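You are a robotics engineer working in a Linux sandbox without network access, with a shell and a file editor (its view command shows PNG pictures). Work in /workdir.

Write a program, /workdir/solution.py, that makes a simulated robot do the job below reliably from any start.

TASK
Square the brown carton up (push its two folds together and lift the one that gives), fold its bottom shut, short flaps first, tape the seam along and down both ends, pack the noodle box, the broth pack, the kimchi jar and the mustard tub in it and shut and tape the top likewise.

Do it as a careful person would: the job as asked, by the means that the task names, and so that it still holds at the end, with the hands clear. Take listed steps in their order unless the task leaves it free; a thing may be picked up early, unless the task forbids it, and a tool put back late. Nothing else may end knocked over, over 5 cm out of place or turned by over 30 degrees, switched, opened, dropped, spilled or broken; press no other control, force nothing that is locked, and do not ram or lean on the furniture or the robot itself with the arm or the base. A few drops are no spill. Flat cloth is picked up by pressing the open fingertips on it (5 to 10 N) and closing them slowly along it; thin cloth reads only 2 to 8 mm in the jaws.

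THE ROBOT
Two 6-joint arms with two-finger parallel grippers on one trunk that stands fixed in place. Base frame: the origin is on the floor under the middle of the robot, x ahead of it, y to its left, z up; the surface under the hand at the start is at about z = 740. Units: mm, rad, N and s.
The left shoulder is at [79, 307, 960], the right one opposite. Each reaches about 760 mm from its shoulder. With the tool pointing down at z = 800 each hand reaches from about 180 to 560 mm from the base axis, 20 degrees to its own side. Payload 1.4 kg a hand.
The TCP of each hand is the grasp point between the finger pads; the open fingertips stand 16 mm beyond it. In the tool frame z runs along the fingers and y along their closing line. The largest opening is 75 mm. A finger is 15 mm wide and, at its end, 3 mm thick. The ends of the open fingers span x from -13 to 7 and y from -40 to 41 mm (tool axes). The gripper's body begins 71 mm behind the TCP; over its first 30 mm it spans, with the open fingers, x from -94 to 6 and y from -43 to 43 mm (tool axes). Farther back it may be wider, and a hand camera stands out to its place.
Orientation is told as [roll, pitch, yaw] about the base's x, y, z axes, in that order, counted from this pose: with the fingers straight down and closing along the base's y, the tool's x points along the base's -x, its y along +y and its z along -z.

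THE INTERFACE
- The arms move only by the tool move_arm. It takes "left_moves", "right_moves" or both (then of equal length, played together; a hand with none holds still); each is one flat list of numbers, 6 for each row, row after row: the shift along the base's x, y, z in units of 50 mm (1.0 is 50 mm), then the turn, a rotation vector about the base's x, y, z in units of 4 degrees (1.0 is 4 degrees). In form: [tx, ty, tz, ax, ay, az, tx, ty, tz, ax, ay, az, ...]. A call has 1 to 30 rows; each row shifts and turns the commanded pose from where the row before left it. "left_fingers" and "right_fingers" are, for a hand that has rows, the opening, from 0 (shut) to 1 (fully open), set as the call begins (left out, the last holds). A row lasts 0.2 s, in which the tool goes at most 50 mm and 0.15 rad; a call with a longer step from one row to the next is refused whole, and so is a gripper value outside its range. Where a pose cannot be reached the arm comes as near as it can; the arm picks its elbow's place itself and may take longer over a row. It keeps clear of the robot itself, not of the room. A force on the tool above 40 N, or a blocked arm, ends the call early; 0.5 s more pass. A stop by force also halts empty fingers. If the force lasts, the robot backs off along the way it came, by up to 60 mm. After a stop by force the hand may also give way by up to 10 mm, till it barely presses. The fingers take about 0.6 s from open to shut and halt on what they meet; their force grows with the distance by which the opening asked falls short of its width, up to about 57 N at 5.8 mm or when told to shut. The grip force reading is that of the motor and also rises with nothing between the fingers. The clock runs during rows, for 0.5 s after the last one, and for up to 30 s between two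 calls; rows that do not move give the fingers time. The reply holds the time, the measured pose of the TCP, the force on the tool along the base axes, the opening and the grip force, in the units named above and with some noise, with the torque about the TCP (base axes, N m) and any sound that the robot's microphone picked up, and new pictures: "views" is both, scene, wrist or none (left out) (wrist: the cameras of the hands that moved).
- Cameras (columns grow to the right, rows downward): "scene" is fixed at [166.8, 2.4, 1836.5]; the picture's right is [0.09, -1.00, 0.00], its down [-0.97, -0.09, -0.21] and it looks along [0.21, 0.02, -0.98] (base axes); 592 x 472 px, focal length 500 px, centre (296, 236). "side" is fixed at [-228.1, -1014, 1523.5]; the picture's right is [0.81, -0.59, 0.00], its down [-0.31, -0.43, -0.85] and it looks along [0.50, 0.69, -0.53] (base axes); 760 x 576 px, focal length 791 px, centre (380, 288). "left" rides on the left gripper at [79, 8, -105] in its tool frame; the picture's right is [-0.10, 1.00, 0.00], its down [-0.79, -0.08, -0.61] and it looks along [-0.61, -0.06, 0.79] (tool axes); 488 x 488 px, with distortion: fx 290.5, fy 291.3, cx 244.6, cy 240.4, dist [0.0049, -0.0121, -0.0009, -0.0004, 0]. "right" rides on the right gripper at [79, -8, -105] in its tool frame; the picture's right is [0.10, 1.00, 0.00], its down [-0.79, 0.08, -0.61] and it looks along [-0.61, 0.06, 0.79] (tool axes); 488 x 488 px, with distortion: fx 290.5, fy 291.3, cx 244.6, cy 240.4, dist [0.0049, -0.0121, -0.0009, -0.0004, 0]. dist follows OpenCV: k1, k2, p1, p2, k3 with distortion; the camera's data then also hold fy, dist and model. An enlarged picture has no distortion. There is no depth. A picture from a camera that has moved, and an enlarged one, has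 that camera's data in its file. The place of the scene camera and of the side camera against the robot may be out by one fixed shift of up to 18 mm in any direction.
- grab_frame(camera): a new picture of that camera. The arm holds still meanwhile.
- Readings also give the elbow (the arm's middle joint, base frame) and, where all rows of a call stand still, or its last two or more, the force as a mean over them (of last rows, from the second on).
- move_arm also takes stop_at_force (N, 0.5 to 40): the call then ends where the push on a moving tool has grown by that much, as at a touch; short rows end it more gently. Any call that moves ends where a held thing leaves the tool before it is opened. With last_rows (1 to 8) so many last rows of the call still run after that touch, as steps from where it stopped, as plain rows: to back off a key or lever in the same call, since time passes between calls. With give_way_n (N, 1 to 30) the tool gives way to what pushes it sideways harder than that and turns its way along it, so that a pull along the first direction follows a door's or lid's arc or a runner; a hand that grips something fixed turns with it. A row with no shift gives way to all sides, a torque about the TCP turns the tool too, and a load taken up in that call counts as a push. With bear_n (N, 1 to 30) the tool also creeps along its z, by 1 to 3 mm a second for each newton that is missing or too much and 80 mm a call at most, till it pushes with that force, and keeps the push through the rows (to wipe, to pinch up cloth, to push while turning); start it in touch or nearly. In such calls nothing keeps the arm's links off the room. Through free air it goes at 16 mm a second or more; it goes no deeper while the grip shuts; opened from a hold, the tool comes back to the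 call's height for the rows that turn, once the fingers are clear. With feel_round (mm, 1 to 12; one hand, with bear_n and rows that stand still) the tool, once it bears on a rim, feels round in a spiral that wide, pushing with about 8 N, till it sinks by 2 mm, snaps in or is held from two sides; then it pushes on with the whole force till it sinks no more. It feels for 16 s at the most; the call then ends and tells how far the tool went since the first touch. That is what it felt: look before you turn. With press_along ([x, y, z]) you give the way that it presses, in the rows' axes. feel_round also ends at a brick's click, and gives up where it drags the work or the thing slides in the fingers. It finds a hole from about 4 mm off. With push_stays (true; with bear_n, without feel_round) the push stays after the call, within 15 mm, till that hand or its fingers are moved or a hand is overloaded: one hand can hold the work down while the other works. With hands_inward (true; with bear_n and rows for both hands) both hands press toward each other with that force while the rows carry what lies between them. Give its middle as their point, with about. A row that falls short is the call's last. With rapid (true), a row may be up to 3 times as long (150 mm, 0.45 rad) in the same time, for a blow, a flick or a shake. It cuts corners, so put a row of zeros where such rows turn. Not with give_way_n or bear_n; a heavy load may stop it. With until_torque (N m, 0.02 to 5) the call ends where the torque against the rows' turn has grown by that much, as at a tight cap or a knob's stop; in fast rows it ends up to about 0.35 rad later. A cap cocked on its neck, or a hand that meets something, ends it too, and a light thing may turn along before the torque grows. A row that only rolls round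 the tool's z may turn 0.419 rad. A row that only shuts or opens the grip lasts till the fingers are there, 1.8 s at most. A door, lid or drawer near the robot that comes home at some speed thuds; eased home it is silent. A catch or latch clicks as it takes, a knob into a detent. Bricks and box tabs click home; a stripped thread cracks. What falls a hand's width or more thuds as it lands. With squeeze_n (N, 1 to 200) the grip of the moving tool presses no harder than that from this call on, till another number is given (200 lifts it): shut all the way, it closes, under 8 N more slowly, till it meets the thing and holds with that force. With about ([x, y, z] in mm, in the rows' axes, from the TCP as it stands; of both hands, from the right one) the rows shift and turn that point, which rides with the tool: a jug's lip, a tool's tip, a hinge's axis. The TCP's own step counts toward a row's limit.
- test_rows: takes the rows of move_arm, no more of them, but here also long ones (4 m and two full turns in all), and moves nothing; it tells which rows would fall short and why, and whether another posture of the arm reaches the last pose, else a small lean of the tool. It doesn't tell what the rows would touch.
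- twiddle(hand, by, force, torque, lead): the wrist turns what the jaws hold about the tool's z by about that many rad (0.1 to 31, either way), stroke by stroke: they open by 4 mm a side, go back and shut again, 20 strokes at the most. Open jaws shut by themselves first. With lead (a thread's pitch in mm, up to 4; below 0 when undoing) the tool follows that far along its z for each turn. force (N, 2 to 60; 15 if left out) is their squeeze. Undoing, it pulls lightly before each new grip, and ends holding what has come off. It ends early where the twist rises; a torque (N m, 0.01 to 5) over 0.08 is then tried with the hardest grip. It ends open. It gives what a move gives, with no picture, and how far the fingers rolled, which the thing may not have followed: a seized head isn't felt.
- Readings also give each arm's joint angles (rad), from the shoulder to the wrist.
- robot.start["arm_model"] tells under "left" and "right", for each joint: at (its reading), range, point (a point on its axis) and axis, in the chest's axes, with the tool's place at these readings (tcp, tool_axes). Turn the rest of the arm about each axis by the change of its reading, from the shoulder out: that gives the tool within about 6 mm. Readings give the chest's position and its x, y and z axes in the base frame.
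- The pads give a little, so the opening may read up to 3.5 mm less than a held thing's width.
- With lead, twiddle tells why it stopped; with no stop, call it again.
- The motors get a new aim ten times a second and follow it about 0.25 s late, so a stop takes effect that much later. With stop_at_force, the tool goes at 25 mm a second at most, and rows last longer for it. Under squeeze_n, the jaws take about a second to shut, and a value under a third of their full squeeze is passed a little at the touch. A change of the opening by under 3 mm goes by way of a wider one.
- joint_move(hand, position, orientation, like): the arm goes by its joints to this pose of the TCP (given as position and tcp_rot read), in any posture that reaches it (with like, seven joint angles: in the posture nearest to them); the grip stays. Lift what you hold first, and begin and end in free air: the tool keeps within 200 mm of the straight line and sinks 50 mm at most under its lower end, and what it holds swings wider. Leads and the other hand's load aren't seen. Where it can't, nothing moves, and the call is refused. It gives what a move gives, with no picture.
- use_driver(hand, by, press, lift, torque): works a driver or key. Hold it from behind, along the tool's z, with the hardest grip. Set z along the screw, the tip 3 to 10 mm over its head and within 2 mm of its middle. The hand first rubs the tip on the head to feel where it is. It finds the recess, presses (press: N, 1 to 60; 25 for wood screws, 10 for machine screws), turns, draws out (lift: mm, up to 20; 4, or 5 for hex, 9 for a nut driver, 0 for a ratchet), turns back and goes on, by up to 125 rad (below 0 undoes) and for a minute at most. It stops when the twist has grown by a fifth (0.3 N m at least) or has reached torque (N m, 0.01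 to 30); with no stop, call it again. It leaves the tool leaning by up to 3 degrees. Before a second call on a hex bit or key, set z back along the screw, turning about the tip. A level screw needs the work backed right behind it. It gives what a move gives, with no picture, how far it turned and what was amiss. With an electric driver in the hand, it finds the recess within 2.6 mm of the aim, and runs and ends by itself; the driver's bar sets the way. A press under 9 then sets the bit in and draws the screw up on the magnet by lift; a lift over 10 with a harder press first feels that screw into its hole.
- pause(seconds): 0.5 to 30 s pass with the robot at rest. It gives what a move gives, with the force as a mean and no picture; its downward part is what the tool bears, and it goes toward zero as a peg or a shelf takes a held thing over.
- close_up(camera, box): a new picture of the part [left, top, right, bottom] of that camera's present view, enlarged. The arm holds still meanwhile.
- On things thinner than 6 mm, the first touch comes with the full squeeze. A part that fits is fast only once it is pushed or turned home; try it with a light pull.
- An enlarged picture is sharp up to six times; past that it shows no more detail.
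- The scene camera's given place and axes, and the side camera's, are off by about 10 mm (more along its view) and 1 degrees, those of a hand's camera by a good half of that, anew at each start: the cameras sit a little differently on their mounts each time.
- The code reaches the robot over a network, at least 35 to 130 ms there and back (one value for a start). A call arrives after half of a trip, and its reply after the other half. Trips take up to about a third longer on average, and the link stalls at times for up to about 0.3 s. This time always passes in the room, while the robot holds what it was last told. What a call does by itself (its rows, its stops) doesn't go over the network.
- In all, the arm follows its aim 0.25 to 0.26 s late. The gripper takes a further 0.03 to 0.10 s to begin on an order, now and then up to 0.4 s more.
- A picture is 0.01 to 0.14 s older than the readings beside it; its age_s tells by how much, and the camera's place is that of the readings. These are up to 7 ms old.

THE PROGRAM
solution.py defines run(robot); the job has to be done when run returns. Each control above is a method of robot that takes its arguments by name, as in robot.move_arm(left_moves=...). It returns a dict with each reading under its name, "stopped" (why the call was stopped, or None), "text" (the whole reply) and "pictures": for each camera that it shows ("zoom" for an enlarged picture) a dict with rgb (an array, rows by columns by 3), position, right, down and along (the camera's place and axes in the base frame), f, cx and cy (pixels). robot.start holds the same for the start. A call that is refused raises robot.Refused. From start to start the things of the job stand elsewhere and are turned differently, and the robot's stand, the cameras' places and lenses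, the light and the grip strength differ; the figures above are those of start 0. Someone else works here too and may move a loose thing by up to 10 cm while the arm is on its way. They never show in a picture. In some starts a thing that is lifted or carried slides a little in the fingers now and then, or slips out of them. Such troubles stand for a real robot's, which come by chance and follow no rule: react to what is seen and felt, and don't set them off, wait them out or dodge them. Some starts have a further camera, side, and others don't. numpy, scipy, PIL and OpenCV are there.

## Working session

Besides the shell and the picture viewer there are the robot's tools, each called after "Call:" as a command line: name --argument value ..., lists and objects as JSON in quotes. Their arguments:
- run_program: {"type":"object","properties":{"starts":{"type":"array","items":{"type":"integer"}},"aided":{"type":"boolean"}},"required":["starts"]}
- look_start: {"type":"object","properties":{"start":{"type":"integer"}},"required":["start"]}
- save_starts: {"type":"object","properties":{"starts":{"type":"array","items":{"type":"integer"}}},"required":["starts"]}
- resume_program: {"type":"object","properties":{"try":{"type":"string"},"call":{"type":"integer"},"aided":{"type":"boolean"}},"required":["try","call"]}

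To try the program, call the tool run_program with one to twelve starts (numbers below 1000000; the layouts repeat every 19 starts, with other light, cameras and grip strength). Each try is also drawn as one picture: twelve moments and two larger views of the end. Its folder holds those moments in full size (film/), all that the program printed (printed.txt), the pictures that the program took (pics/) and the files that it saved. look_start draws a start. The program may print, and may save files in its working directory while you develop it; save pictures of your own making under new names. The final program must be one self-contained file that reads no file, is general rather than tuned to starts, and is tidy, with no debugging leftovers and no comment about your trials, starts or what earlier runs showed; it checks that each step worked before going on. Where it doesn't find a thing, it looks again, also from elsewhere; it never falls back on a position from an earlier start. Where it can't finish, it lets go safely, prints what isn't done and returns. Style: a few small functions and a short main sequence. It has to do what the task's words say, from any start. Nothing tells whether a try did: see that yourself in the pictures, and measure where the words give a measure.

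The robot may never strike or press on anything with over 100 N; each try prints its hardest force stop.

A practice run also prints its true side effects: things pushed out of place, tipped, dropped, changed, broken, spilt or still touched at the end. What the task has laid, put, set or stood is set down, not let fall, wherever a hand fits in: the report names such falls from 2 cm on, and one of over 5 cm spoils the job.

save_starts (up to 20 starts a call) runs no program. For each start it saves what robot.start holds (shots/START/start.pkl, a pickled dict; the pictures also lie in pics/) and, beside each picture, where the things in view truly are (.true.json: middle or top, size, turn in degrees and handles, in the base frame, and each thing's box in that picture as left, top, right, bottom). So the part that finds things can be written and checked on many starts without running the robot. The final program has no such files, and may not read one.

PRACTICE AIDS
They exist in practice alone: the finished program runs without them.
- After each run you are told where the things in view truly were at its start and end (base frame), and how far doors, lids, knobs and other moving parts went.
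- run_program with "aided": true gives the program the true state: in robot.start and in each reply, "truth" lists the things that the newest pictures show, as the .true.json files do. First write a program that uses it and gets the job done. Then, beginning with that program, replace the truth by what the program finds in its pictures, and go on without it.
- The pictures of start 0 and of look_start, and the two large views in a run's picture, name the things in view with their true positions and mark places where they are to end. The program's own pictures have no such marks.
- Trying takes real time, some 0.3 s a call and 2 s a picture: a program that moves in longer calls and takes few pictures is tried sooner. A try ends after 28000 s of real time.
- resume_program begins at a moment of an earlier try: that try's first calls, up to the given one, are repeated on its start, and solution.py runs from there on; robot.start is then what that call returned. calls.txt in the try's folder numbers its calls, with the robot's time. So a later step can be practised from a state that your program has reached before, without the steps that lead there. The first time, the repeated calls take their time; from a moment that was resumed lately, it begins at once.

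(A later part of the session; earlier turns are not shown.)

```bash
cd /workdir && cat src/kin.py src/motion.py
```

```text
"""Square up, fold, tape, pack and shut a carton with two arms.

Millimetres, newtons and degrees in the robot's base frame; joint angles are in radians.
"""
import re
from collections import namedtuple
from itertools import product

import cv2
import numpy as np
from scipy.ndimage import binary_fill_holes, distance_transform_edt, uniform_filter1d
from scipy.optimize import least_squares
from scipy.spatial.transform import Rotation

TABLE = 740.0
X, Y, Z = np.eye(3)
ZERO = np.zeros(3)
DOWN, DOWNWARD = np.diag([-1.0, 1.0, -1.0]), [0, 0, -1]
RAD = np.pi / 180


class Failed(Exception):
    """A step of the job did not work."""


def check(condition, complaint):
    if not condition:
        raise Failed(complaint)


# ---------------------------------------------------------------- geometry

def vec(*a):
    return np.array(a, float)


def norm(v):
    return np.linalg.norm(v)


def unit(v):
    return np.asarray(v, float) / norm(v)


def sin(deg):
    return np.sin(deg * RAD)


def cos(deg):
    return np.cos(deg * RAD)


def azimuth_of(v):
    return np.arctan2(v[1], v[0]) / RAD


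def turn(axis, deg):
    return cv2.Rodrigues(unit(axis) * deg * RAD)[0]


def rotvec(R):
    return Rotation.from_matrix(R).as_rotvec()


def aim(z, x):
    """Tool axes with the fingers along z and the camera's side toward x."""
    z = unit(z)
    x = unit(x - np.dot(x, z) * z)
    return np.column_stack([x, np.cross(z, x), z])


def slant(toward, by, ahead=X, then=0):
    """Straight down, leaned toward one level direction and then about it toward another."""
    return sin(by) * toward + cos(by) * (sin(then) * ahead - cos(then) * Z)


def block(length, width, height, at=ZERO):
    return np.array(list(product((-length / 2, length / 2), (-width / 2, width / 2), (0, height)))) + at


def drum(width, height, at=ZERO):
    return np.array([(width / 2 * cos(a), width / 2 * sin(a), z) for a in range(0, 360, 15) for z in (0, height)]) + at


def grid(length, width, step):
    """Level offsets of up to a length and a width either way."""
    return np.array(list(product(np.arange(-length, length + 0.1, step), np.arange(-width, width + 0.1, step), [0])))


class Frame:
    """Where something stands: a point under its middle and the azimuth of its length."""

    def __init__(self, x, y, azimuth=0.0, z=TABLE):
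        self.origin, self.azimuth = vec(x, y, z), azimuth
        self.axes = turn(Z, azimuth)
        self.along, self.across = self.axes[:, 0], self.axes[:, 1]

    def at(self, a=0, b=0, z=0):
        return self.origin + self.axes @ vec(a, b, z)

    def world(self, points):
        return self.origin + points @ self.axes.T

    def local(self, points):
        return (points - self.origin) @ self.axes

    def moved(self, a=0, b=0, z=0, by=0):
        x, y, z = self.at(a, b, z)
        return Frame(x, y, self.azimuth + by, z)

    def facing(self, azimuth, period=180):
        """The same, counted the way round that is nearest to an azimuth."""
        return self.moved(by=period * round((azimuth - self.azimuth) / period))

    def toward(self, other, share):
        return self.moved(*share * self.local(other.origin), by=share * (other.azimuth - self.azimuth))

    def distance(self, other):
        return norm((other.origin - self.origin)[:2])


class Zone:
    """An upright block of space, with its corners rounded by a margin."""

    def __init__(self, frame, length, width, height=500, margin=0):
        self.frame, self.half, self.height, self.margin = frame, vec(length, width) / 2, height, margin

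    def gap(self, points):
        local = self.frame.local(points)
        beside = np.linalg.norm(np.maximum(abs(local[:, :2]) - self.half, 0), axis=1) - self.margin
        return np.hypot(np.maximum(beside, 0), np.maximum(local[:, 2] - self.height, 0)).min()


# ---------------------------------------------------------------- the arms

SHOULDER = {'left': vec(60, 300, 960), 'right': vec(60, -300, 960)}
LINKS = [(Z, 20 * X), (Y, 264 * Z), (Y, 252.2 * Z), (Y, 73.9 * Z), (X, ZERO), (Z, vec(44, 0, 166.3))]
LIMITS = np.array([[-2.5, 2.5], [-1.536, 2.06], [0.21, 2.814], [-1.296, 1.776], [-1.536, 1.536], [-2.06, 2.06]])
STIFFNESS = vec(400, 400, 400, 13, 10.5, 10) * 1000
TCP, TIP = ZERO, vec(-3, 0, 16)
OPENING = 75.0


def chain(side, q):
    """Axis and place of each joint, and the tool's pose, at these joint angles."""
    p, R, hinges = SHOULDER[side], np.eye(3), []
    for (axis, link), angle in zip(LINKS, q):
        hinges.append((R @ axis, p))
        R = R @ turn(axis, angle / RAD)
        p = p + R @ link
    return hinges, (p, R)


def joints(side, p, R):
    """The six joint angles for a tool pose, elbow up; the arm is stretched where the pose is too far."""
    upper, fore, wrist = (link[2] for _, link in LINKS[1:4])
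    w = p - R @ LINKS[5][1] - SHOULDER[side]
    L = turn(Z, -azimuth_of(w)) @ R
    pitch = np.arctan2(L[0, 2], L[2, 2]) % (2 * np.pi)
    r = np.hypot(w[0], w[1]) - LINKS[0][1][0] - wrist * np.sin(pitch)
    h = w[2] - wrist * np.cos(pitch)
    bend = np.arccos(np.clip((r * r + h * h - upper ** 2 - fore ** 2) / (2 * upper * fore), -1, 1))
    lift = np.arctan2(r, h) - np.arctan2(fore * np.sin(bend), upper + fore * np.cos(bend))
    across = vec(np.cos(pitch), 0, -np.sin(pitch))
    roll = np.arctan2(-across @ L[:, 1], across @ L[:, 0])
    return vec(azimuth_of(w) * RAD, lift, bend, pitch - lift - bend, -np.arcsin(L[1, 2]), roll)


def slack(side, p, R):
    """How far (rad) the tightest joint is from its end at this pose; below 0: out of reach."""
    q = joints(side, p, R)
    return min((q - LIMITS[:, 0]).min(), (LIMITS[:, 1] - q).min())


def posture(side, P, R, point=TIP, bend=np.zeros(6), margin=0.05):
    """Joint angles that bring a point of the tool to P and leave room for a bend, with axes as near to R as they can be."""
    low, high = LIMITS[:, 0] + margin - np.minimum(bend, 0), LIMITS[:, 1] - margin - np.maximum(bend, 0)
    q = joints(side, P - R @ point, R)

    def miss(q):
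        p, Q = chain(side, q)[1]
        return np.r_[p + Q @ point - P, 30 * rotvec(Q @ R.T)]

    return q if np.all((low <= q) & (q <= high)) else least_squares(miss, np.clip(q, low, high), bounds=(low, high), ftol=1e-3).x


def nearest(side, p, R):
    """A pose, or where it is out of reach one near it that is not."""
    return (p, R) if slack(side, p, R) > 0.02 else chain(side, posture(side, p + R @ TIP, R, margin=0.02))[1]


class Hand:
    """One arm. Its joints are springs, so it is aimed past where it is to be by what its loads bend it.

    An aim is a pair of the TCP's position and axes; p and R are the last one given.
    """

    def __init__(self, rig, side):
        self.rig, self.side, self.sign = rig, side, 1 if side == 'left' else -1
        self.weight, self.centre, self.mount = 0.0, TCP, ZERO
        self.holds = self.source = None
        self.rest = chain(side, vec(self.sign * 1.1, -0.25, 1.65, 1.35, 0, 0))[1]
        self.sync()

    def read(self, name):
        return np.array(self.rig.last[self.side + '_' + name], float)

    @property
    def axes(self):
        return Rotation.from_euler('xyz', self.read('tcp_rot')).as_matrix() @ DOWN

    @property
    def width(self):
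        return float(self.read('grip_width'))

    @property
    def parked(self):
        return norm(self.p - self.rest[0]) < 5

    def where(self, point=TIP):
        return self.read('position') + self.axes @ point

    def outward(self, P):
        return unit((P - SHOULDER[self.side]) * (1, 1, 0))

    def reaches(self, P, R, point=TIP, margin=0):
        return slack(self.side, P - R @ point, R) > 0.06 + margin / 150

    def leaned(self, P, R, point=TIP):
        """Axes R, leaned outward as far as it takes to reach P with them."""
        choices = (turn(np.cross(self.outward(P), Z), lean) @ R for lean in range(0, 60, 3))
        return next((Q for Q in choices if self.reaches(P, Q, point)), R)

    def pose(self, P, R, push=ZERO, point=TIP):
        """The aim that brings a point of the tool to P, with axes R, while it pushes there with this force."""
        bend = np.zeros(6)
        for _ in range(2):
            q = posture(self.side, P, R, point, bend)
            hinges, (p, Q) = chain(self.side, q)
            forces = [(P, push), (p + Q @ self.centre, self.weight * Z)]
            bend = vec(*[sum(axis @ np.cross(at - place, f) for at, f in forces) for axis, place in hinges]) / STIFFNESS
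        return chain(self.side, q + bend)[1]

    def line(self, A, B, R, point=TIP):
        """The aims on the straight way from A to B."""
        return [self.pose(P, self.leaned(P, R, point), point=point) for P in np.linspace(A, B, 2 + int(norm(B - A) / 40))]

    def swing(self, goal, start=None):
        """The aims on the way to a goal when each joint turns evenly."""
        a, b = joints(self.side, *(start or (self.p, self.R))), joints(self.side, *goal)
        steps = 1 + int(abs(b - a).max() / 0.25)
        return [chain(self.side, a + (b - a) * k / steps)[1] for k in range(1, steps)] + [goal]

    def rise(self, height, point=TIP):
        """The aims straight up to a height."""
        here = self.where(point)
        return self.line(here, vec(*here[:2], height), self.axes, point)[1:] if here[2] < height - 5 else [(self.p, self.R)]

    def route(self, P, R, height, point=TIP):
        """The aims up to a height, across and down to P."""
        up, down = self.rise(height, point), self.line(vec(*P[:2], max(height, P[2])), P, R, point)
        return up + self.swing(down[0], up[-1]) + down[1:]

    def sync(self):
        """Work the aim out from the readings; right only where the tool touches nothing."""
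        self.p, self.R = self.pose(self.where(TCP), self.axes, point=TCP)

    def relax(self):
        """Stop pushing."""
        self.go(self.pose(self.where(), self.axes), speed=100)

    def go(self, *aims, jaws=None, **options):
        return self.rig.play({self: list(aims)}, {self: jaws}, **options)

    def shift(self, d, **options):
        return self.go((self.p + d, self.R), **options)

    def leave(self, d, **options):
        """Go by d into free air."""
        self.shift(d, **options)
        self.sync()

    def settle(self, P, R, point=TIP):
        """Bring a point of the free tool closely to P."""
        self.go(self.pose(P, R, point=point), speed=80)
        self.sync()
        self.go(self.pose(P, R, point=point), speed=60)

    def touch(self, d, force):
        """Feel along d; True where the tool seemed to meet something."""
        return not self.shift(d, speed=15, stop_at_force=force)

    def lower(self, drop, force, **options):
        """Creep down till the tool presses with a force, which it must within a drop; gives where its tip then is."""
        heights = [self.where()[2]]
        while len(heights) < 2 or heights[-2] - heights[-1] > force:
            check(heights[0] - heights[-1] < drop, 'the %s hand met nothing under it' % self.side)
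            self.grip(None, 9, bear_n=force, press_along=DOWNWARD, **options)
            heights.append(self.where()[2])
        self.sync()
        return self.where()

    def bear(self, P, R, push, point=TIP, tries=6):
        """From P on, go the way of a push until something takes it; gives where the point then is."""
        way = unit(push)
        for _ in range(tries):
            p, Q = self.pose(P, R, push, point)
            self.go((p, Q), speed=50)
            free, F = self.pose(P, R, point=point)
            gone, give = (self.where(point) - P) @ way, (p + Q @ point - free - F @ point) @ way
            if gone < 0.35 * give:
                return self.where(point)
            P = P + gone * way
        raise Failed('the %s hand did not meet the carton' % self.side)

    def grip(self, jaws, rows=4, **options):
        self.go(*[(self.p, self.R)] * rows, jaws=jaws, **options)


class Rig:
    """Both arms, and what the robot has heard."""

    def __init__(self, robot):
        self.robot, self.last, self.heard = robot, robot.start, []
        self.hands = self.left, self.right = Hand(self, 'left'), Hand(self, 'right')

    def play(self, paths, jaws=None, speed=220.0, spin=38.0, patience=8, **options):
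        """Take the hands through their aims together (mm/s, degrees/s). False where a touch ended it."""
        tracks, call = self.tracks(paths, speed, spin), dict(options)
        for hand, track in tracks.items():
            call[hand.side + '_moves'] = [float(v) for (p0, R0), (p1, R1) in zip(track, track[1:31])
                                          for v in np.r_[(p1 - p0) / 50, rotvec(R1 @ R0.T) / (4 * RAD)]]
            if jaws and jaws.get(hand) is not None:
                call[hand.side + '_fingers'] = min(jaws[hand] / OPENING, 1.0)
        self.last = self.robot.move_arm(**call)
        self.heard += ' '.join(line for line in self.last['text'].split('\n') if 'heard' in line).replace(',', ' ').split()
        if self.last['stopped']:
            for hand in tracks:
                hand.sync()
            check('stop_at_force' in options, self.last['stopped'])
            return False
        short = {m[1]: (int(m[2]), float(m[3])) for m in re.finditer(r'(\w+) hand out of reach.*?row (\d+).*?short by ([\d.]+) mm', self.last['text'])}
        row = min([30, len(track) - 1] + [row for row, _ in short.values()])
        for hand, track in tracks.items():
            (p0, R0), (p1, R1) = track[row - 1:row + 1]
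            back = min(short.get(hand.side, (0, 0))[1] / max(norm(p1 - p0), 1), 1)
            hand.p, hand.R = p1 + back * (p0 - p1), cv2.Rodrigues(back * rotvec(R0 @ R1.T))[0] @ R1
        ended = row == len(track) - 1
        check(all(miss < (6 if ended else 60) and patience for _, miss in short.values()), 'a pose was out of reach')
        rest = {hand: track[row + 1:] for hand, track in tracks.items()}
        return ended or self.play(rest, jaws, speed * 1.01, spin * 1.01, patience - bool(short), **options)

    @staticmethod
    def tracks(paths, speed, spin):
        """The aims of each hand, row by row."""
        tracks = {hand: [(hand.p, hand.R)] for hand in paths}
        for k in range(max(map(len, paths.values()))):
            legs = {hand: (tracks[hand][-1], nearest(hand.side, *path[min(k, len(path) - 1)])) for hand, path in paths.items()}
            seconds = max(max(norm(p1 - p0) / speed, norm(rotvec(R1 @ R0.T)) / (spin * RAD)) for (p0, R0), (p1, R1) in legs.values())
            shares = np.linspace(0, 1, 1 + max(1, int(np.ceil(seconds / 0.2))))[1:]
            for hand, ((p0, R0), (p1, R1)) in legs.items():
                w = rotvec(R1 @ R0.T)
                tracks[hand] += [nearest(hand.side, p0 + (p1 - p0) * t, cv2.Rodrigues(w * t)[0] @ R0) for t in shares]
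        return tracks

    def both(self, aim_of, *steps, **options):
        """Take both hands through the aims that a function gives for each hand and step."""
        self.play({hand: [aim_of(hand, *step) for step in steps] for hand in self.hands}, **options)

    def gather(self, aim_of, step, left, right):
        """Swing both hands to such an aim, with their jaws open this wide."""
        self.play({hand: hand.swing(aim_of(hand, *step)) for hand in self.hands}, {self.left: left, self.right: right})

    def squeeze(self, aim_of, first, steps, force, speed):
        """Press the fingertips toward each other at a first step, and keep up that force through the others."""
        self.both(aim_of, (*first, 24, 0))
        self.both(aim_of, (*first, 0, 0), (*first, 0, force), speed=40)
        self.both(aim_of, *[(*step, 0, force) for step in [first] * 8 + steps], speed=speed, bear_n=force, hands_inward=True)
        self.both(aim_of, (*steps[-1], 0, 0), (*steps[-1], 30, 0), speed=50)
        for hand in self.hands:
            hand.sync()

    def park(self, *hands):
        """Swing hands, or else both, to their sides, out of the scene camera's view of the table."""
        away = {hand: hand.swing(hand.rest) for hand in hands or self.hands if not hand.parked}
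        if away:
            self.play(away)

    def pause(self, seconds):
        self.last = self.robot.pause(seconds=seconds)

    def listen(self):
        """The sounds heard since the last listening."""
        heard, self.heard = self.heard, []
        return heard

    def picture(self, camera):
        return self.robot.grab_frame(camera=camera)['pictures'][camera]
```

```bash
cd /workdir && cat src/vision.py src/scene.py
```

```text
# ---------------------------------------------------------------- seeing

class Shape:
    """How a thing looks: its convex parts, the turn after which they look the same, its own colour and
    that colour's share of it, and the colours inside and outside its outline."""

    def __init__(self, parts, period, colour, share, inside='thing', outside='table'):
        self.parts, self.period, self.colour, self.share = parts, period, colour, share
        self.inside, self.outside = inside, outside
        self.size = np.ptp(np.vstack(parts), axis=0)


class View:
    """A picture with its camera, sorted by colour."""

    def __init__(self, picture, shift=ZERO):
        self.origin = picture['position'] + shift
        self.axes = np.column_stack([picture[k] for k in ('right', 'down', 'along')])
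        self.lens = np.array([[picture['f'], 0, picture['cx']], [0, picture.get('fy', picture['f']), picture['cy']], Z])
        rgb = picture['rgb']
        if picture.get('dist') is not None:
            rgb = cv2.undistort(rgb, self.lens, np.array(picture['dist'], float))
        r, g, b = np.log(cv2.GaussianBlur(rgb.astype(np.float32), (0, 0), 0.7) + 12).transpose(2, 0, 1)
        green, warm, light = g - (r + b) / 2, (r - b) / 2, (r + g + b) / 3
        white = (abs(green) < 0.04) & (abs(warm) < 0.12) & (light > 4)
        if white.mean() > 0.003:
            warm = warm - np.median(warm[white])
        table = (green > 0.1) & (abs(warm) < 0.1)
        light = light - (np.median(light[table]) if table.mean() > 0.01 else np.percentile(light, 70))
        table = (green - warm > np.interp(light, (-1, 0, 0.3), (0.1, 0.075, 0.04))) & (green + warm > 0.03) & (abs(warm) < 0.15)
        dark = (light < -0.35) & ~table & (abs(warm) < 0.13) & (green > -0.1)
        red = (green < -0.12) & (warm > 0.15)
        brown = (warm > 0.12) & (green > -0.06) & (green < 0.16) & ~table
        grey = (light < 0.1) & ~table & (abs(warm) < 0.1) & (green > -0.1)
        masks = {'table': table, 'dark': dark, 'light': ~dark, 'thing': ~table & ~dark, 'grey': grey, 'not grey': ~grey,
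                 'red': red, 'not red': ~red & ~dark, 'brown': brown, 'not brown': ~brown,
                 'pale': (light > -0.1) & ~table & (abs(warm - 0.03) < 0.12) & (green > -0.05),
                 'tape': (warm > 0.25) & (green > 0.08) & (green < 0.62 * warm),
                 'blue': warm < -0.17, 'yellow': (green > 0.16) & (warm > 0.2), 'lightness': light}
        self.masks = {name: mask.astype(np.float32) for name, mask in masks.items()}

    def project(self, P):
        seen = (P - self.origin) @ self.axes @ self.lens.T
        return seen[..., :2] / np.maximum(seen[..., 2:], 1)

    def sample(self, mask, pixels):
        return cv2.remap(self.masks[mask], pixels.astype(np.float32), None, cv2.INTER_LINEAR)

    def outline(self, parts):
        """Points along the common outline of convex parts, and the way out at each in the picture."""
        points, normals, hulls = [], [], []
        for part in parts:
            pixels = self.project(part).astype(np.float32)
            hull = cv2.convexHull(pixels, returnPoints=False).ravel()
            hulls.append(pixels[hull])
            for i, j in zip(hull, np.roll(hull, -1)):
                step = pixels[j] - pixels[i]
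                count = int(np.clip(norm(step) / 3, 1, 60))
                points += [part[i] + (part[j] - part[i]) * (k + 0.5) / count for k in range(count)]
                normals += [unit((step[1], -step[0]))] * count
        points, normals = np.array(points), np.array(normals)
        outer = [all(cv2.pointPolygonTest(hull, tuple(pixel), False) < 0 for hull in hulls) for pixel in self.project(points) + 3 * normals]
        return points[outer], normals[outer]

    def ignore(self, decoys):
        """Leave out pixels that are brown without the carton; count glare between card, and all that card encloses, as carton."""
        card = np.maximum(self.masks['brown'], self.masks['tape']) * ~decoys
        faces = cv2.morphologyEx(card, cv2.MORPH_OPEN, np.ones((15, 15)))
        card = np.maximum(card, cv2.morphologyEx(faces, cv2.MORPH_CLOSE, np.ones((35, 35))) * (1 - self.masks['table']) * self.masks['light'])
        card = binary_fill_holes(cv2.morphologyEx(card, cv2.MORPH_CLOSE, np.ones((5, 5)))) | decoys
        self.masks['brown'], self.masks['not brown'] = (card & ~decoys).astype(np.float32), (~card).astype(np.float32)

    def edges(self, pixels, normals, reach, inside, outside):
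        """How far out from each pixel the inside gives way to the outside, and whether it does."""
        steps = np.arange(-reach - 4, reach + 4.1, 0.5)
        lines = pixels[:, None] + steps[:, None] * normals[:, None]
        inner, outer = (uniform_filter1d(self.sample(mask, lines), 5) for mask in (inside, outside))
        score = inner[:, :-12] * outer[:, 12:] * (1 - 0.25 * abs(steps[6:-6]) / reach)
        best = steps[6:-6][score.argmax(1)]
        weight = score ** 4 * (abs(steps[6:-6] - best[:, None]) < 4) + 1e-9
        return weight @ steps[6:-6] / weight.sum(1), score.max(1) > 0.5

    def slide(self, points, normals, offsets, mask, step):
        """The offset that puts most points of an outline on the border of a mask, and their share."""
        pixels = self.project(points + offsets[:, None])
        shares = (self.sample(mask, pixels - step * normals) * (1 - self.sample(mask, pixels + step * normals))).mean(1)
        return offsets[shares.argmax()], shares.max()

    def fit(self, parts, origin, axes, spread, reach, inside, outside):
        """Shift and turn a model till its outline lies on edges; spread: how far (mm, degrees) it may be off.
        Gives its origin, its axes and the share of its outline that was found."""
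        def posed(points, x):
            return origin + x[:3] + (points - origin) @ Rotation.from_rotvec(x[3:] * RAD).as_matrix().T

        parts, x = [origin + part @ axes.T for part in parts], np.zeros(6)
        pixel = norm(origin - self.origin) / self.lens[0, 0]
        for share in (1, 1, 0.6, 0.4, 0.25, 0.15, 0.1):
            points, normals = self.outline([posed(part, x) for part in parts])
            pixels = self.project(points)
            width = max(3.0, round(share * reach / pixel))
            gaps, found = self.edges(pixels, normals, width, inside, outside)
            points = origin + (points - origin - x[:3]) @ Rotation.from_rotvec(x[3:] * RAD).as_matrix()
            slopes = np.column_stack([((self.project(posed(points, x + d)) - pixels) * normals).sum(1) for d in np.eye(6)])
            step, prior = np.zeros(6), np.diag(30 / np.square(spread))
            for _ in range(4):
                weights = found / (1 + np.square((gaps - slopes @ step) / (0.4 * width)))
                step = np.linalg.solve(slopes.T * weights @ slopes + prior, slopes.T @ (weights * gaps) - prior @ x)
            x = x + step
        visible = np.mean(sum(self.sample(mask, pixels[:, None]) for mask in (inside, outside)) > 0.5)
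        support = np.mean(found & (abs(gaps - slopes @ step) < max(1.5, 2.5 / pixel))) / max(visible, 0.75)
        return origin + x[:3], Rotation.from_rotvec(x[3:] * RAD).as_matrix() @ axes, support

    def guesses(self, shape, near, radius):
        """The likeliest places of a shape within a radius, with their scores, from a map of the picture at its height."""
        cell = max(3.0, shape.size[:2].min() / 25)
        extent = int(np.linalg.norm(np.vstack(shape.parts)[:, :2], axis=1).max() / cell) + 6
        span = np.arange(-int(radius / cell) - extent, int(radius / cell) + extent + 1) * cell
        grid = np.stack(np.broadcast_arrays(near[0] + span, near[1] + span[:, None], TABLE + 0.7 * shape.size[2]), -1)
        maps = [self.sample(name, self.project(grid)) for name in (shape.colour, shape.inside, shape.outside)]
        azimuths, scores = np.arange(0, shape.period, 10), []
        for azimuth in azimuths:
            body = np.zeros((2 * extent + 1,) * 2, np.float32)
            for part in shape.parts:
                corners = np.round((part @ turn(Z, azimuth).T)[:, :2] / cell + extent).astype(np.int32)
                cv2.fillConvexPoly(body, cv2.convexHull(corners), 1)
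            rim = cv2.dilate(body, np.ones((9, 9))) - cv2.dilate(body, np.ones((3, 3)))
            colour, filled, free = (cv2.filter2D(m, -1, kernel / kernel.sum()) for m, kernel in zip(maps, (body, body, rim)))
            scores.append(np.minimum(colour / shape.share, 1) * filled ** 2 * (0.2 + free))
        best, guesses = np.max(scores, 0) * (np.hypot(span, span[:, None]) <= radius), []
        while best.max() > 0.15 and len(guesses) < 3:
            i, j = np.unravel_index(best.argmax(), best.shape)
            guesses.append((Frame(*grid[i, j, :2], azimuths[np.argmax([s[i, j] for s in scores])]), float(best[i, j])))
            cv2.circle(best, (int(j), int(i)), extent // 2, 0, -1)
        return guesses

    def match(self, shape, guess, depth, tilt):
        """The place near a guess where a shape fits, and the share of its outline found there."""
        spread, top = vec(30, 30, depth, tilt, tilt, 15), shape.size[2]
        origin, axes, support = self.fit(shape.parts, guess.origin, guess.axes, spread, 12 + top / 8, shape.inside, shape.outside)
        x, y, z = origin + top * (axes[:, 2] - Z)
        return Frame(x, y, azimuth_of(axes[:, 0]), z), support

    def misfit(self, shape, place):
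        """How wide (pixels) the border is, on average, in which a shape at a place and the picture differ."""
        body = np.zeros_like(self.masks[shape.inside])
        for part in shape.parts:
            cv2.fillConvexPoly(body, cv2.convexHull(np.round(16 * self.project(place.world(part))).astype(np.int32)), 1, shift=4)
        round_it = cv2.dilate(body, np.ones((61, 61))) - body
        return (body * self.masks[shape.outside] + round_it * self.masks[shape.inside]).sum() / (4 * np.sqrt(body.sum() + 1))

    def find(self, shape, near, radius, depth=1, tilt=0.01):
        """Where a shape stands, or None; depth and tilt: how far the table may seem out of place."""
        guesses = self.guesses(shape, near.origin, radius)
        guesses += [(guess.moved(by=near.azimuth - guess.azimuth), score) for guess, score in guesses[:1] if shape.period > 1]
        matches = [(*self.match(shape, guess, depth, tilt), score) for guess, score in guesses]
        frame, support, _ = max(matches, key=lambda m: m[1] * m[2], default=(None, 0, 0))
        return frame.facing(near.azimuth, shape.period) if support > 0.3 else None


LONG, SHORT, WALL, FLAP, CARD = 220.0, 150.0, 112.0, 75.0, 3.5
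OUTER_LONG, OUTER_SHORT = LONG + 2 * CARD, SHORT + 2 * CARD
UPRIGHT, UPTURNED = WALL + CARD, WALL + FLAP


def sheared(parts, way, angles):
    """One state of the carton: its shapes when it is out of square by these angles."""
    return [Shape([part + np.outer(part @ way, X) * np.tan(deg * RAD) for part in parts], 180, 'brown', 0.8, 'brown', 'not brown')
            for deg in angles]


def lying(height):
    """The carton on its side; height: from its far end to the hinges of the flaps at its near end."""
    return sheared([block(OUTER_LONG, height + FLAP, OUTER_SHORT)], -Z, (-3, 1, 5, 10))


def standing(height):
    return sheared([block(OUTER_LONG, OUTER_SHORT, height)], Y, (-3, 0, 3, 6, 9, 13))


def folded(height, *angles):
    """The carton with its short flaps in and its far and near long flap bent in by these angles."""
    flaps = [np.array([(a, side * (OUTER_SHORT / 2 - r * sin(deg)), height + r * cos(deg))
                       for a in (-OUTER_LONG / 2, OUTER_LONG / 2) for r in (0, FLAP)]) for side, deg in zip((-1, 1), angles)]
    return sheared([block(OUTER_LONG, OUTER_SHORT, height), *flaps], Y, (-3, 2, 7))


def finger(side, width):
    """The end of a finger, in the tool's frame."""
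    ends = ((5, 17, 2.5), (-7, 17, 2.5), (5, -10, 7.5), (-31, -10, 7.5), (5, -24, 12.5), (-44, -24, 12.5))
    return np.array([(x, side * (width / 2 + y), z) for x, z, thick in ends for y in (0, thick)])


FLAT, = sheared([block(365, 261, 9)], Z, [0])
GROCERIES = {'noodle box': Shape([block(150, 48, 34)], 180, 'pale', 0.6),
             'broth pack': Shape([block(56, 40, 64)], 180, 'blue', 0.5),
             'kimchi jar': Shape([drum(54, 60)], 1, 'red', 0.15),
             'mustard tub': Shape([drum(46, 40)], 1, 'yellow', 0.15)}
GUN = Shape([block(129, 21, 26, vec(7.5, 0, 16)), drum(72, 1, vec(130, 26, 54))], 360, 'red', 0.7, 'red', 'not red')
DROOP = vec(9, -8, 0)  # how far the tips of level hands hang back from their readings
PLATFORM = Zone(Frame(10, 0), 300, 860, 120)
MAP = np.stack(np.broadcast_arrays(np.arange(0, 900, 5.0)[:, None], np.arange(-750, 650, 5.0), TABLE), -1)


def fingertip_offset(view, poses):
    """How far from these poses of the shut hands a picture shows their fingertips."""
    tips = np.vstack([finger(-1, 0), finger(1, 0)])
    rough, _ = view.slide(*view.outline([p + tips @ R.T for p, R in poses]), grid(48, 48, 3), 'grey', 2)
    fits = [view.fit([tips], p + rough, R, vec(15, 15, 0.01, 0.01, 0.01, 3), 12, 'grey', 'not grey') for p, R in poses]
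    offsets = [seen - p for (seen, _, support), (p, _) in zip(fits, poses) if support > 0.4]
    check(offsets, 'the fingertips are not in sight')
    return np.mean(offsets, 0)


class Scene:
    """What the cameras have shown: the groceries still on the table, the carton, and where there is bare table."""

    def __init__(self, rig):
        self.rig, self.shift, self.error, self.view = rig, ZERO, ZERO, None
        self.things = dict.fromkeys(GROCERIES)
        self.carton, self.state, self.shape = Frame(400, -200, 90), [FLAT], FLAT
        self.bare = np.zeros(MAP.shape[:2], bool)
        self.leaflet = self.edge = self.station = self.decoys = self.room = self.gun = None

    def look(self):
        """A new picture from the scene camera, with the arms out of the way."""
        self.rig.park()
        self.view = View(self.rig.picture('scene'), self.shift)
        if self.decoys is not None:
            self.view.ignore(self.decoys)

    def close_view(self, hand):
        """A picture from a hand's camera, which is placed by where it shows the open fingers."""
        view, p = View(self.rig.picture(hand.side)), hand.where(TCP)
        fingers = [finger(side, hand.width) - 8 * Z for side in (-1, 1)]
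        seen, _, support = view.fit(fingers, p - hand.axes @ hand.mount, hand.axes, vec(12, 12, 12, 0.01, 0.01, 0.01), 14, 'dark', 'light')
        if support > 0.48:
            hand.mount = (p - seen) @ hand.axes
        view.origin = view.origin + hand.axes @ hand.mount
        return view

    def search(self, hand, shape, places):
        """Look for a thing from above each of these places with a hand's camera."""
        for place in places:
            out = hand.outward(place.origin)
            P = SHOULDER[hand.side] + out * min((place.origin - SHOULDER[hand.side]) @ out - 40, 380)
            hand.go(*hand.route(P, aim(place.origin - P, -out), P[2]), jaws=OPENING)
            found = self.close_view(hand).find(shape, place, 200, 25, 3)
            if found:
                return Frame(*found.origin[:2], found.azimuth)
        return None

    def match_carton(self, state):
        """How badly the scene picture fits the carton in a state; and the shape and place that fit best."""
        def fitted(shape, guess):
            found, _ = self.view.match(shape, guess, 1, 0.01)
            return self.view.misfit(shape, found), shape, Frame(*found.origin[:2], found.azimuth)

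        fits, azimuth = [fitted(state[0], self.carton)], self.carton.azimuth
        if fits[0][0] > 3:
            guesses = [guess.facing(azimuth) for guess, _ in self.view.guesses(state[0], self.carton.origin, 200)]
            guesses += [guess.moved(by=azimuth - guess.azimuth) for guess in guesses[:1]]
            fits += [fitted(state[0], guess) for guess in guesses if abs(guess.azimuth - azimuth) < 65]
        place = min(fits, key=lambda fit: fit[0])[2]
        return min((fitted(shape, place) for shape in state), key=lambda fit: fit[0])

    def find_carton(self, likely=None, *others):
        """Look for the carton in its last state, or in a likely one unless another fits clearly better."""
        states = [likely or self.state, *others]
        for _ in range(2):
            self.look()
            fits = [self.match_carton(state) for state in states]
            best = int(np.argmin([fit[0] + 0.5 * (k > 0) for k, fit in enumerate(fits)]))
            if fits[best][0] < 8.5:
                self.state, (_, self.shape, self.carton) = states[best], fits[best]
                self.find_groceries()
                return self.carton
        raise Failed('the carton is not in any shape that it should have')

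    def is_shut(self):
        """Whether the last picture shows the carton's top as one even face, without a dark gap."""
        light = self.view.sample('lightness', self.view.project(self.carton.moved(z=self.shape.size[2]).world(grid(90, 50, 10))[None]))
        return np.ptp(np.percentile(light, (3, 97))) < 0.8

    def find_inside(self, shape, place):
        """Where near a place a thing stands in the carton, by the far edges of its top; or None."""
        def fitted(by):
            points, normals = self.view.outline([place.moved(by=by).world(shape.parts[0])])
            top = points[:, 2] > place.origin[2] + shape.size[2] - 1
            return self.view.slide(points[top], normals[top], grid(36, 24, 1.5) @ self.carton.axes.T, shape.colour, 1.2)

        offset, share = max(map(fitted, (0, -3, 3, -6, 6)), key=lambda fit: fit[1])
        return place.origin + offset if share > 0.3 else None

    def find_groceries(self):
        """Note where the scene picture shows groceries and bare table; a hidden thing keeps its last place, an unmoved one its azimuth."""
        self.bare |= self.view.sample('table', self.view.project(MAP)) > 0.5
        for name, last in self.things.items():
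            found = self.view.find(GROCERIES[name], last or Frame(430, 130), 150 if last else 330)
            if found and (name != 'noodle box' or self.leaflet.local(found.origin)[0] < 60):
                self.things[name] = Frame(*found.origin[:2], (last if last and last.distance(found) < 18 else found).azimuth)
                self.mark_bare(GROCERIES[name], self.things[name])
        self.room = 5 * distance_transform_edt(self.bare)

    def mark_bare(self, shape, place):
        self.bare |= np.all(abs(place.local(MAP))[..., :2] < shape.size[:2] / 2 + 6, -1)

    def room_at(self, points):
        """How far these points are from the table's edge and from things that are no part of the job."""
        cells = np.round((points - MAP[0, 0])[:, :2] / 5).astype(int)
        return self.room[tuple(np.clip(cells, 0, np.array(self.bare.shape) - 1).T)].min()

    def place_camera(self):
        """Correct the scene camera's height by the flat carton's size, and its place by where it shows the fingertips."""
        self.look()
        flat = self.view.find(FLAT, self.carton, 300, depth=40)
        check(flat, 'the flat carton is not in sight')
        self.shift = self.shift + (TABLE - flat.origin[2]) * Z

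        def profile(hand, height):
            P = vec(max(flat.origin[0], 380), flat.origin[1] + 25 + 75 * hand.sign, height)
            out = hand.outward(P)
            return hand.pose(P, aim(slant(out, 68), hand.sign * np.cross(Z, out)))

        self.rig.gather(profile, [940], 0, 0)
        self.rig.both(profile, [860])
        view = View(self.rig.picture('scene'), self.shift)
        poses = [(hand.where(TCP), hand.axes) for hand in self.rig.hands]
        self.rig.both(profile, [940])
        self.shift = self.shift - fingertip_offset(view, poses) - DROOP

    def find_decoys(self):
        """Note what else than the flat carton looks brown."""
        brown = np.maximum(self.view.masks['brown'], self.view.masks['tape'])
        corners = self.view.project(self.carton.world(block(*FLAT.size + (20, 20, 0))))
        cv2.fillConvexPoly(brown, cv2.convexHull(corners.astype(np.int32)), 0)
        self.decoys = cv2.dilate(cv2.morphologyEx(brown, cv2.MORPH_OPEN, np.ones((2, 2))), np.ones((5, 5))) > 0

    def find_limits(self):
        """Find the foot of the leaflet behind the flat carton, and the table's near edge."""
        x, y, _ = self.carton.origin
        pixels, xs, ys = self.view.project(MAP), MAP[:, 0, 0], MAP[0, :, 1]
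        table = self.view.sample('table', pixels)
        ended = (uniform_filter1d(table + self.view.sample('brown', pixels), 3, axis=0) < 0.3) & (xs > x + 100)[:, None]
        right, left = (np.median(xs[ended.argmax(0)][abs(ys - y - side) < 60]) - 5 for side in (-100, 50))
        self.leaflet = Frame((left + right) / 2, y - 25, np.clip(azimuth_of((150, right - left)), -9, 9))
        beside = (table > 0.5) & (abs(ys - y) < 400)
        self.edge = self.leaflet.moved(np.percentile(self.leaflet.local(MAP[beside])[:, 0], 0.5))
```

```bash
cd /workdir && cat src/carton.py
```

```text
# ---------------------------------------------------------------- making the carton

def choose_station(scene):
    """Where the carton is to stand: between the table's edge and the leaflet, clear of the gun, and within both arms' reach."""
    def x_of(line):
        return line.origin[0] + (line.origin[1] + 150) * line.along[1]

    x = max(x_of(scene.edge) + 125, np.clip(x_of(scene.leaflet) - 150, 370, 400))
    reach = SHOULDER['left'][1] - np.sqrt(580 ** 2 - (x - SHOULDER['left'][0]) ** 2)
    scene.station = Frame(x, max(reach, scene.carton.origin[1] - 20, scene.gun.home.world(Gun.ROLL)[1] + 260), 90)


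def drag(scene, goal):
    """Slide the flat carton to a goal, with a fingertip of each hand pressing on it."""
    rig, flat = scene.rig, scene.carton
    spots = {hand: vec(125 * hand.sign, np.clip((flat.at(125 * hand.sign)[0] - 340) / -flat.across[0], -105, 0), 9)
             for hand in rig.hands}

    def on_card(hand, share, lift, pull=0):
        P, ahead = (flat.toward(goal, k).world(spots[hand]) + lift * Z for k in (share, share + 0.1))
        R = hand.leaned(P, aim(slant(hand.outward(P), 15 * (hand.sign > 0)), -hand.outward(P)))
        return hand.pose(P, R, pull * unit(ahead - P))

    rig.gather(on_card, (0, 130), 0, 0)
    rig.both(on_card, (0, 16))
    rig.both(on_card, *[(0, 16)] * 14, *[(k / 6, 16, 3.5) for k in range(7)], (1, 16), speed=75, bear_n=6, press_along=DOWNWARD)
    rig.play({hand: [(hand.p + 40 * Z, hand.R)] for hand in rig.hands})
    for hand in rig.hands:
        hand.sync()
    rig.both(on_card, (1, 130))
    scene.carton = goal


def lay_ready(scene):
    """Make room round the flat carton and lay it straight before the station."""
    x, y, _ = scene.station.origin
    goal = Frame(x, max(scene.carton.origin[1], y - 105, scene.gun.home.world(Gun.ROLL)[1] + 322), 90)
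    for _ in range(4):
        flat = scene.carton
        left, near, _ = goal.local(flat.origin)
        ready = -14 < left < 28 and abs(near) < 24 and abs(flat.azimuth - 90) < 6
        end = flat if ready else goal
        fold, swept = end.moved(FLAT.size[0] / 2), [Zone(flat.toward(end, k / 3), *FLAT.size[:2], margin=15) for k in range(4)]
        clear(scene, swept + [Zone(fold.moved(b=-25), 150, 190), Zone(fold.moved(-sidestep(scene, end)), 210, 290), turning_zone(scene)])
        if ready:
            return scene.carton
        drag(scene, goal.moved(4))
        scene.find_carton()
    raise Failed('the flat carton would not slide into place')


def sidestep(scene, flat):
    """How far the carton is pulled to the right while it opens."""
    return np.clip(flat.origin[1] + SHORT / 2 - scene.station.origin[1], 0, 90)


def opening(hand, fold, R, side, deg, squeeze, down=0, ahead=0):
    """The aim that holds the carton's right fold, which lay at fold, opened by an angle."""
    P = fold + SHORT * ((cos(2) - cos(deg)) * side + (sin(deg) - sin(2)) * Z)
    diagonal = unit((LONG + SHORT * cos(deg)) * side - SHORT * sin(deg) * Z)
    return hand.pose(P, R, squeeze * diagonal - down * Z + ahead * side)


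def pry(hand, post, table, R, side):
    """Push the right fold toward the post and lift it till it gives; gives where it lay.
    Pushed too low, the carton rises shut; too high, the finger slips over the fold."""
    def advance(*angles, speed=40):
        hand.go(*[opening(hand, fold, R, side, deg, np.interp(deg, (20, 40), (22, 7))) for deg in angles], speed=speed)
        return (hand.where() - fold) @ side

    height, step, last = 9.0, 2.2, 0
    for _ in range(6):
        hand.settle(table + height * Z, R)
        while (post - hand.where()) @ side > 392:
            hand.touch(((post - hand.where()) @ side - 345) * side, 3)
        fold = hand.where()
        held = (post - fold) @ side > 355 and advance(2) < 32 and advance(4, 7, 12, 20, speed=20) < 50
        if held and advance(25, 30, 35, 40, 45) > 46:
            return fold
        table = table + ((post - table) @ side - 402) * side
        if held:
            advance(35, 25, 15, 8, 2)
        else:
            hand.go(hand.pose(hand.where() + 20 * Z, R), hand.pose(table + 45 * Z, R), speed=100)
        way = 1 if held else -1
        step /= 2 if way == -last else 1
        height, last = height + way * step, way
    raise Failed('neither fold would give')


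def square_up(scene):
    """The left hand stands as a post at one fold; the right one pushes the other fold against it and lifts it."""
    flat, rig = lay_ready(scene), scene.rig
    left, right, side = rig.left, rig.right, flat.along
    axes = {hand: aim(-0.3 * flat.across - 0.38 * hand.sign * side - 0.85 * Z, flat.across) for hand in rig.hands}

    def beside(hand, height):
        return hand.pose(flat.at(hand.sign * (FLAT.size[0] / 2 + 17), 0, height), axes[hand])

    def opened(*how):
        return opening(right, fold, axes[right], side, *how)

    rig.gather(beside, [150], 4, 0)
    rig.both(beside, [24])
    table = right.lower(40, 5)
    right.leave(20 * Z)
    left.lower(40, 5)
    post = left.lower(15, 15, push_stays=True)
    check(max(table[2], post[2]) < TABLE + 14, 'the fingers did not meet the table')
    fold = pry(right, post, table, axes[right], side)
    right.go(*[opened(deg, 7) for deg in range(50, 71, 5)], speed=60)
    left.leave(20 * Z)
    step = -sidestep(scene, flat) * side
    rig.play({hand: [(hand.p + step, hand.R)] for hand in rig.hands}, speed=60)
    fold = fold + step
    right.go(*[opened(deg, 5, (deg - 70) * 0.4) for deg in range(75, 91, 5)], speed=60)
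    left.leave(25 * side + 40 * Z)
    left.shift(100 * side + 120 * Z)
    right.go(*[opened(deg, 0, np.interp(deg, (90, 140), (8, 4)), np.interp(deg, (90, 140), (2.5, 0))) for deg in range(95, 146, 5)], speed=60)
    rig.pause(8)
    right.go(*[opened(deg, 0, np.interp(deg, (90, 135), (0, 5))) for deg in range(140, 89, -5)], speed=60)
    right.leave(60 * Z - 30 * side)
    scene.carton = Frame(*(fold + (SHORT + LONG / 2) * side)[:2], flat.azimuth)


def stand_up(scene, height):
    """Pinch the lying carton's upper near flap and stand the carton on its far end, at the station."""
    clear(scene, [turning_zone(scene)])
    hand, tube, half = scene.rig.left, scene.carton, (height + FLAP) / 2
    first, last = tube.origin + half * X, scene.station.origin - OUTER_SHORT / 2 * X

    def axes(pitch):
        ahead = turn(Y, pitch) @ X
        return aim(ahead - Y, ahead + Y)

    def tipped(share, body, pitch, lift):
        hinge = first + share * (last - first) + turn(Y, body) @ vec(-height, 0, 155) + lift * Z
        return hand.pose(hinge - 52 * turn(Y, pitch) @ X + 45 * Y, axes(pitch), point=TCP)

    P, back = tube.at(45, half, 155) + turn(Y, 45) @ vec(20, 0, 26), -60 * axes(45)[:, 2]
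    hand.go(*hand.route(P + back, axes(45), P[2] + 70, TCP), jaws=OPENING)
    hand.go(hand.pose(P, axes(45), point=TCP), speed=100)
    hand.go(tipped(0, 8, 45, 0), jaws=0, speed=70, squeeze_n=200)
    hand.go(tipped(0.36, 20, 45, 8), tipped(0.7, 35, 48, 20), tipped(1, 55, 68, 20), speed=120)
    hand.go(tipped(1, 60, 72, 0), tipped(1, 70, 78, -1), tipped(1, 80, 81, -1), tipped(1, 90, 84, 0), speed=70)
    hand.grip(38)
    hand.leave(-70 * hand.R[:, 2])
    hand.go(*hand.rise(TABLE + height + FLAP + 30))
    scene.carton = scene.station


def fold_short_flaps(scene, height):
    """Each hand bends a short flap far past level and holds it there, so that it springs back to about level."""
    rig, top = scene.rig, scene.carton.moved(z=height)

    def on_flap(hand, deg, r=56):
        out = hand.sign * top.along
        normal = cos(deg) * out + sin(deg) * Z
        P = top.at(hand.sign * (LONG / 2 - r * sin(deg)), 0, r * cos(deg) - CARD) + 8 * normal
        z = slant(-out, np.interp(deg, (0, 90, 135, 160), (42, 40, 30, 18)), -top.across, np.interp(deg, (-25, 40), (12, 3)))
        return hand.pose(P, aim(z, out), -np.interp(deg, (-5, 15), (0, 3)) * normal)

    rig.gather(on_flap, (-30, 115), 49, 49)
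    rig.both(on_flap, (-30, 62), *[[deg] for deg in (0, 20, 40, 65, 90, 110, 130, 145, 156)], speed=80)
    rig.pause(8)
    depth = max(top.local(hand.where())[2] for hand in rig.hands)
    rig.both(on_flap, [145], [130], [110], [90], [45], (10, 110), (-20, 130), speed=120)
    check(depth < -35, 'a short flap would not go in')
    scene.find_carton(folded(height, 0, 0))


def bend_long_flaps(scene, height, first=None):
    """Each hand bends a long flap down to level: both at once, or one first, which then holds the carton."""
    rig, top = scene.rig, scene.carton.moved(z=height)
    steps = (-7, 56), (0, 56, 3), (15, 55, 6), (42, 50, 6), (48, 30, 6), (46, 8, 7)

    def on_flap(hand, inward, above, force=0, away=0):
        out, deg = -hand.sign * top.across, azimuth_of((above, max(inward + 7, 0)))
        P = top.at(z=above) + (SHORT / 2 - inward) * out + away * (top.along if hand.sign > 0 else Z / 3)
        if hand.sign > 0:
            z = slant(-top.along, np.interp(deg, (0, 90), (64, 50)), out, np.interp(deg, (0, 60), (3, -10)))
        else:
            z = slant(-out, np.interp(deg, (0, 60), (38, 50)))
        return hand.pose(P, aim(z, top.across), -force * (cos(deg) * out + sin(deg) * Z))

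    rig.gather(on_flap, (-35, 70, 0, 150), 0, OPENING)
    rig.both(on_flap, (-30, 56), speed=150)
    if first:
        first.go(*[on_flap(first, *step) for step in (*steps, (46, 4, 20))], speed=60)
    rig.play({hand: [on_flap(hand, *step) for step in steps] for hand in rig.hands if hand is not first}, speed=60)
    rig.pause(3)
    highest = max(top.local(hand.where())[2] for hand in rig.hands)
    rig.both(on_flap, (40, 30, 2), (25, 55), (5, 100), (0, 100, 0, 100), speed=100)
    check(highest < 22, 'a long flap would not go down')


def fold_long_flaps(scene, height):
    """Bend both long flaps so that they stay leaning in. One that does not give shoves the carton instead."""
    first = None
    for _ in range(3):
        before = scene.carton
        bend_long_flaps(scene, height, first)
        shove = before.local(scene.find_carton(folded(height, 49, 49)).origin)[1]
        if abs(shove) < 20:
            return
        first = scene.rig.right if shove > 0 else scene.rig.left
    raise Failed('a long flap would not give')


def swivel(scene, height, goal, force):
    """Squeeze the carton's ends between the fingertips and turn it on the table to a goal."""
    clear(scene, [turning_zone(scene)])
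    rig, start = scene.rig, scene.carton

    def at_end(hand, share, gap, push=0, z=-25):
        box = start.toward(goal, share)
        lean, ahead = (31, 15) if hand.sign > 0 else np.array([25, 22]) + (box.azimuth - 90) / 55 * vec(-7.5, 30)
        fingers = slant(-hand.sign * box.along, lean, -box.across, ahead)
        R = turn(fingers, 25 * (hand.sign > 0)) @ aim(fingers, box.across)
        return hand.pose(box.at(hand.sign * (116 + gap), 0, height + z), R, -hand.sign * push * box.along)

    rig.gather(at_end, (0, 45, 0, 90), 0, 0)
    rig.squeeze(at_end, [0], [[k / 6] for k in range(1, 7)], force, 90)
    rig.both(at_end, (1, 45, 0, 90))
    scene.carton = goal


def turn_to(scene, height, azimuth, force, leeway=0):
    """Bring the carton onto the station at an azimuth; each new try allows a little more."""
    goal = scene.station.moved(by=azimuth - 90)
    for k in range(leeway, leeway + 5):
        off = azimuth - scene.carton.azimuth
        if scene.carton.distance(goal) < 18 + 3 * k and abs(off) < 3.5 + k:
            return
        if k < leeway + 4:
            attempt(scene, swivel, height, goal.moved(by=np.clip(off, -2, 2)), force)
            scene.find_carton()
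    raise Failed('the carton would not turn')


def lay_down(scene):
    """Lift the carton by two fingertips near its near wall, so that it swings onto its far wall, and set it down."""
    turn_to(scene, UPTURNED, 91, 6)
    rig, box = scene.rig, scene.carton

    def pivot(hand, share, across, z, pitch, gap, push):
        place = box.toward(scene.station, share)
        ahead = cos(pitch) * -place.across - sin(pitch) * Z
        fingers = cos(36) * ahead - hand.sign * sin(36) * place.along
        R = turn(fingers, -25 * hand.sign) @ aim(fingers, np.cross(place.along, ahead))
        return hand.pose(place.at(hand.sign * (116 + gap), across, z), R, -hand.sign * push * place.along)

    rig.gather(pivot, (0, 36, 250, 55, 45, 0), 0, 0)
    steps = [(0, 33, 163, 64), (0.5, 27, 194, 78), (1, 20, 182, 88), (1, 18, 152, 88), (1, 0, 136, 95), (1, -22, 116, 100)]
    rig.squeeze(pivot, (0, 36, 134, 55), steps, 6, 80)
    rig.both(pivot, (1, -22, 250, 75, 50, 0))
    scene.carton = scene.station.moved(b=15)


def turn_over(scene):
    """Lay the carton on its side and stand it on its taped bottom, as far as the camera shows that to be needed."""
    on_side, on_end = lying(UPRIGHT), standing(UPRIGHT + FLAP)
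    for _ in range(2 * TRIES + 1):
        if scene.state is on_side:
            attempt(scene, stand_up, UPRIGHT)
            scene.find_carton(on_end, on_side)
        elif scene.is_shut():
            attempt(scene, lay_down)
            scene.find_carton(on_side, on_end)
        else:
            return
    raise Failed('the carton would not turn over')
```

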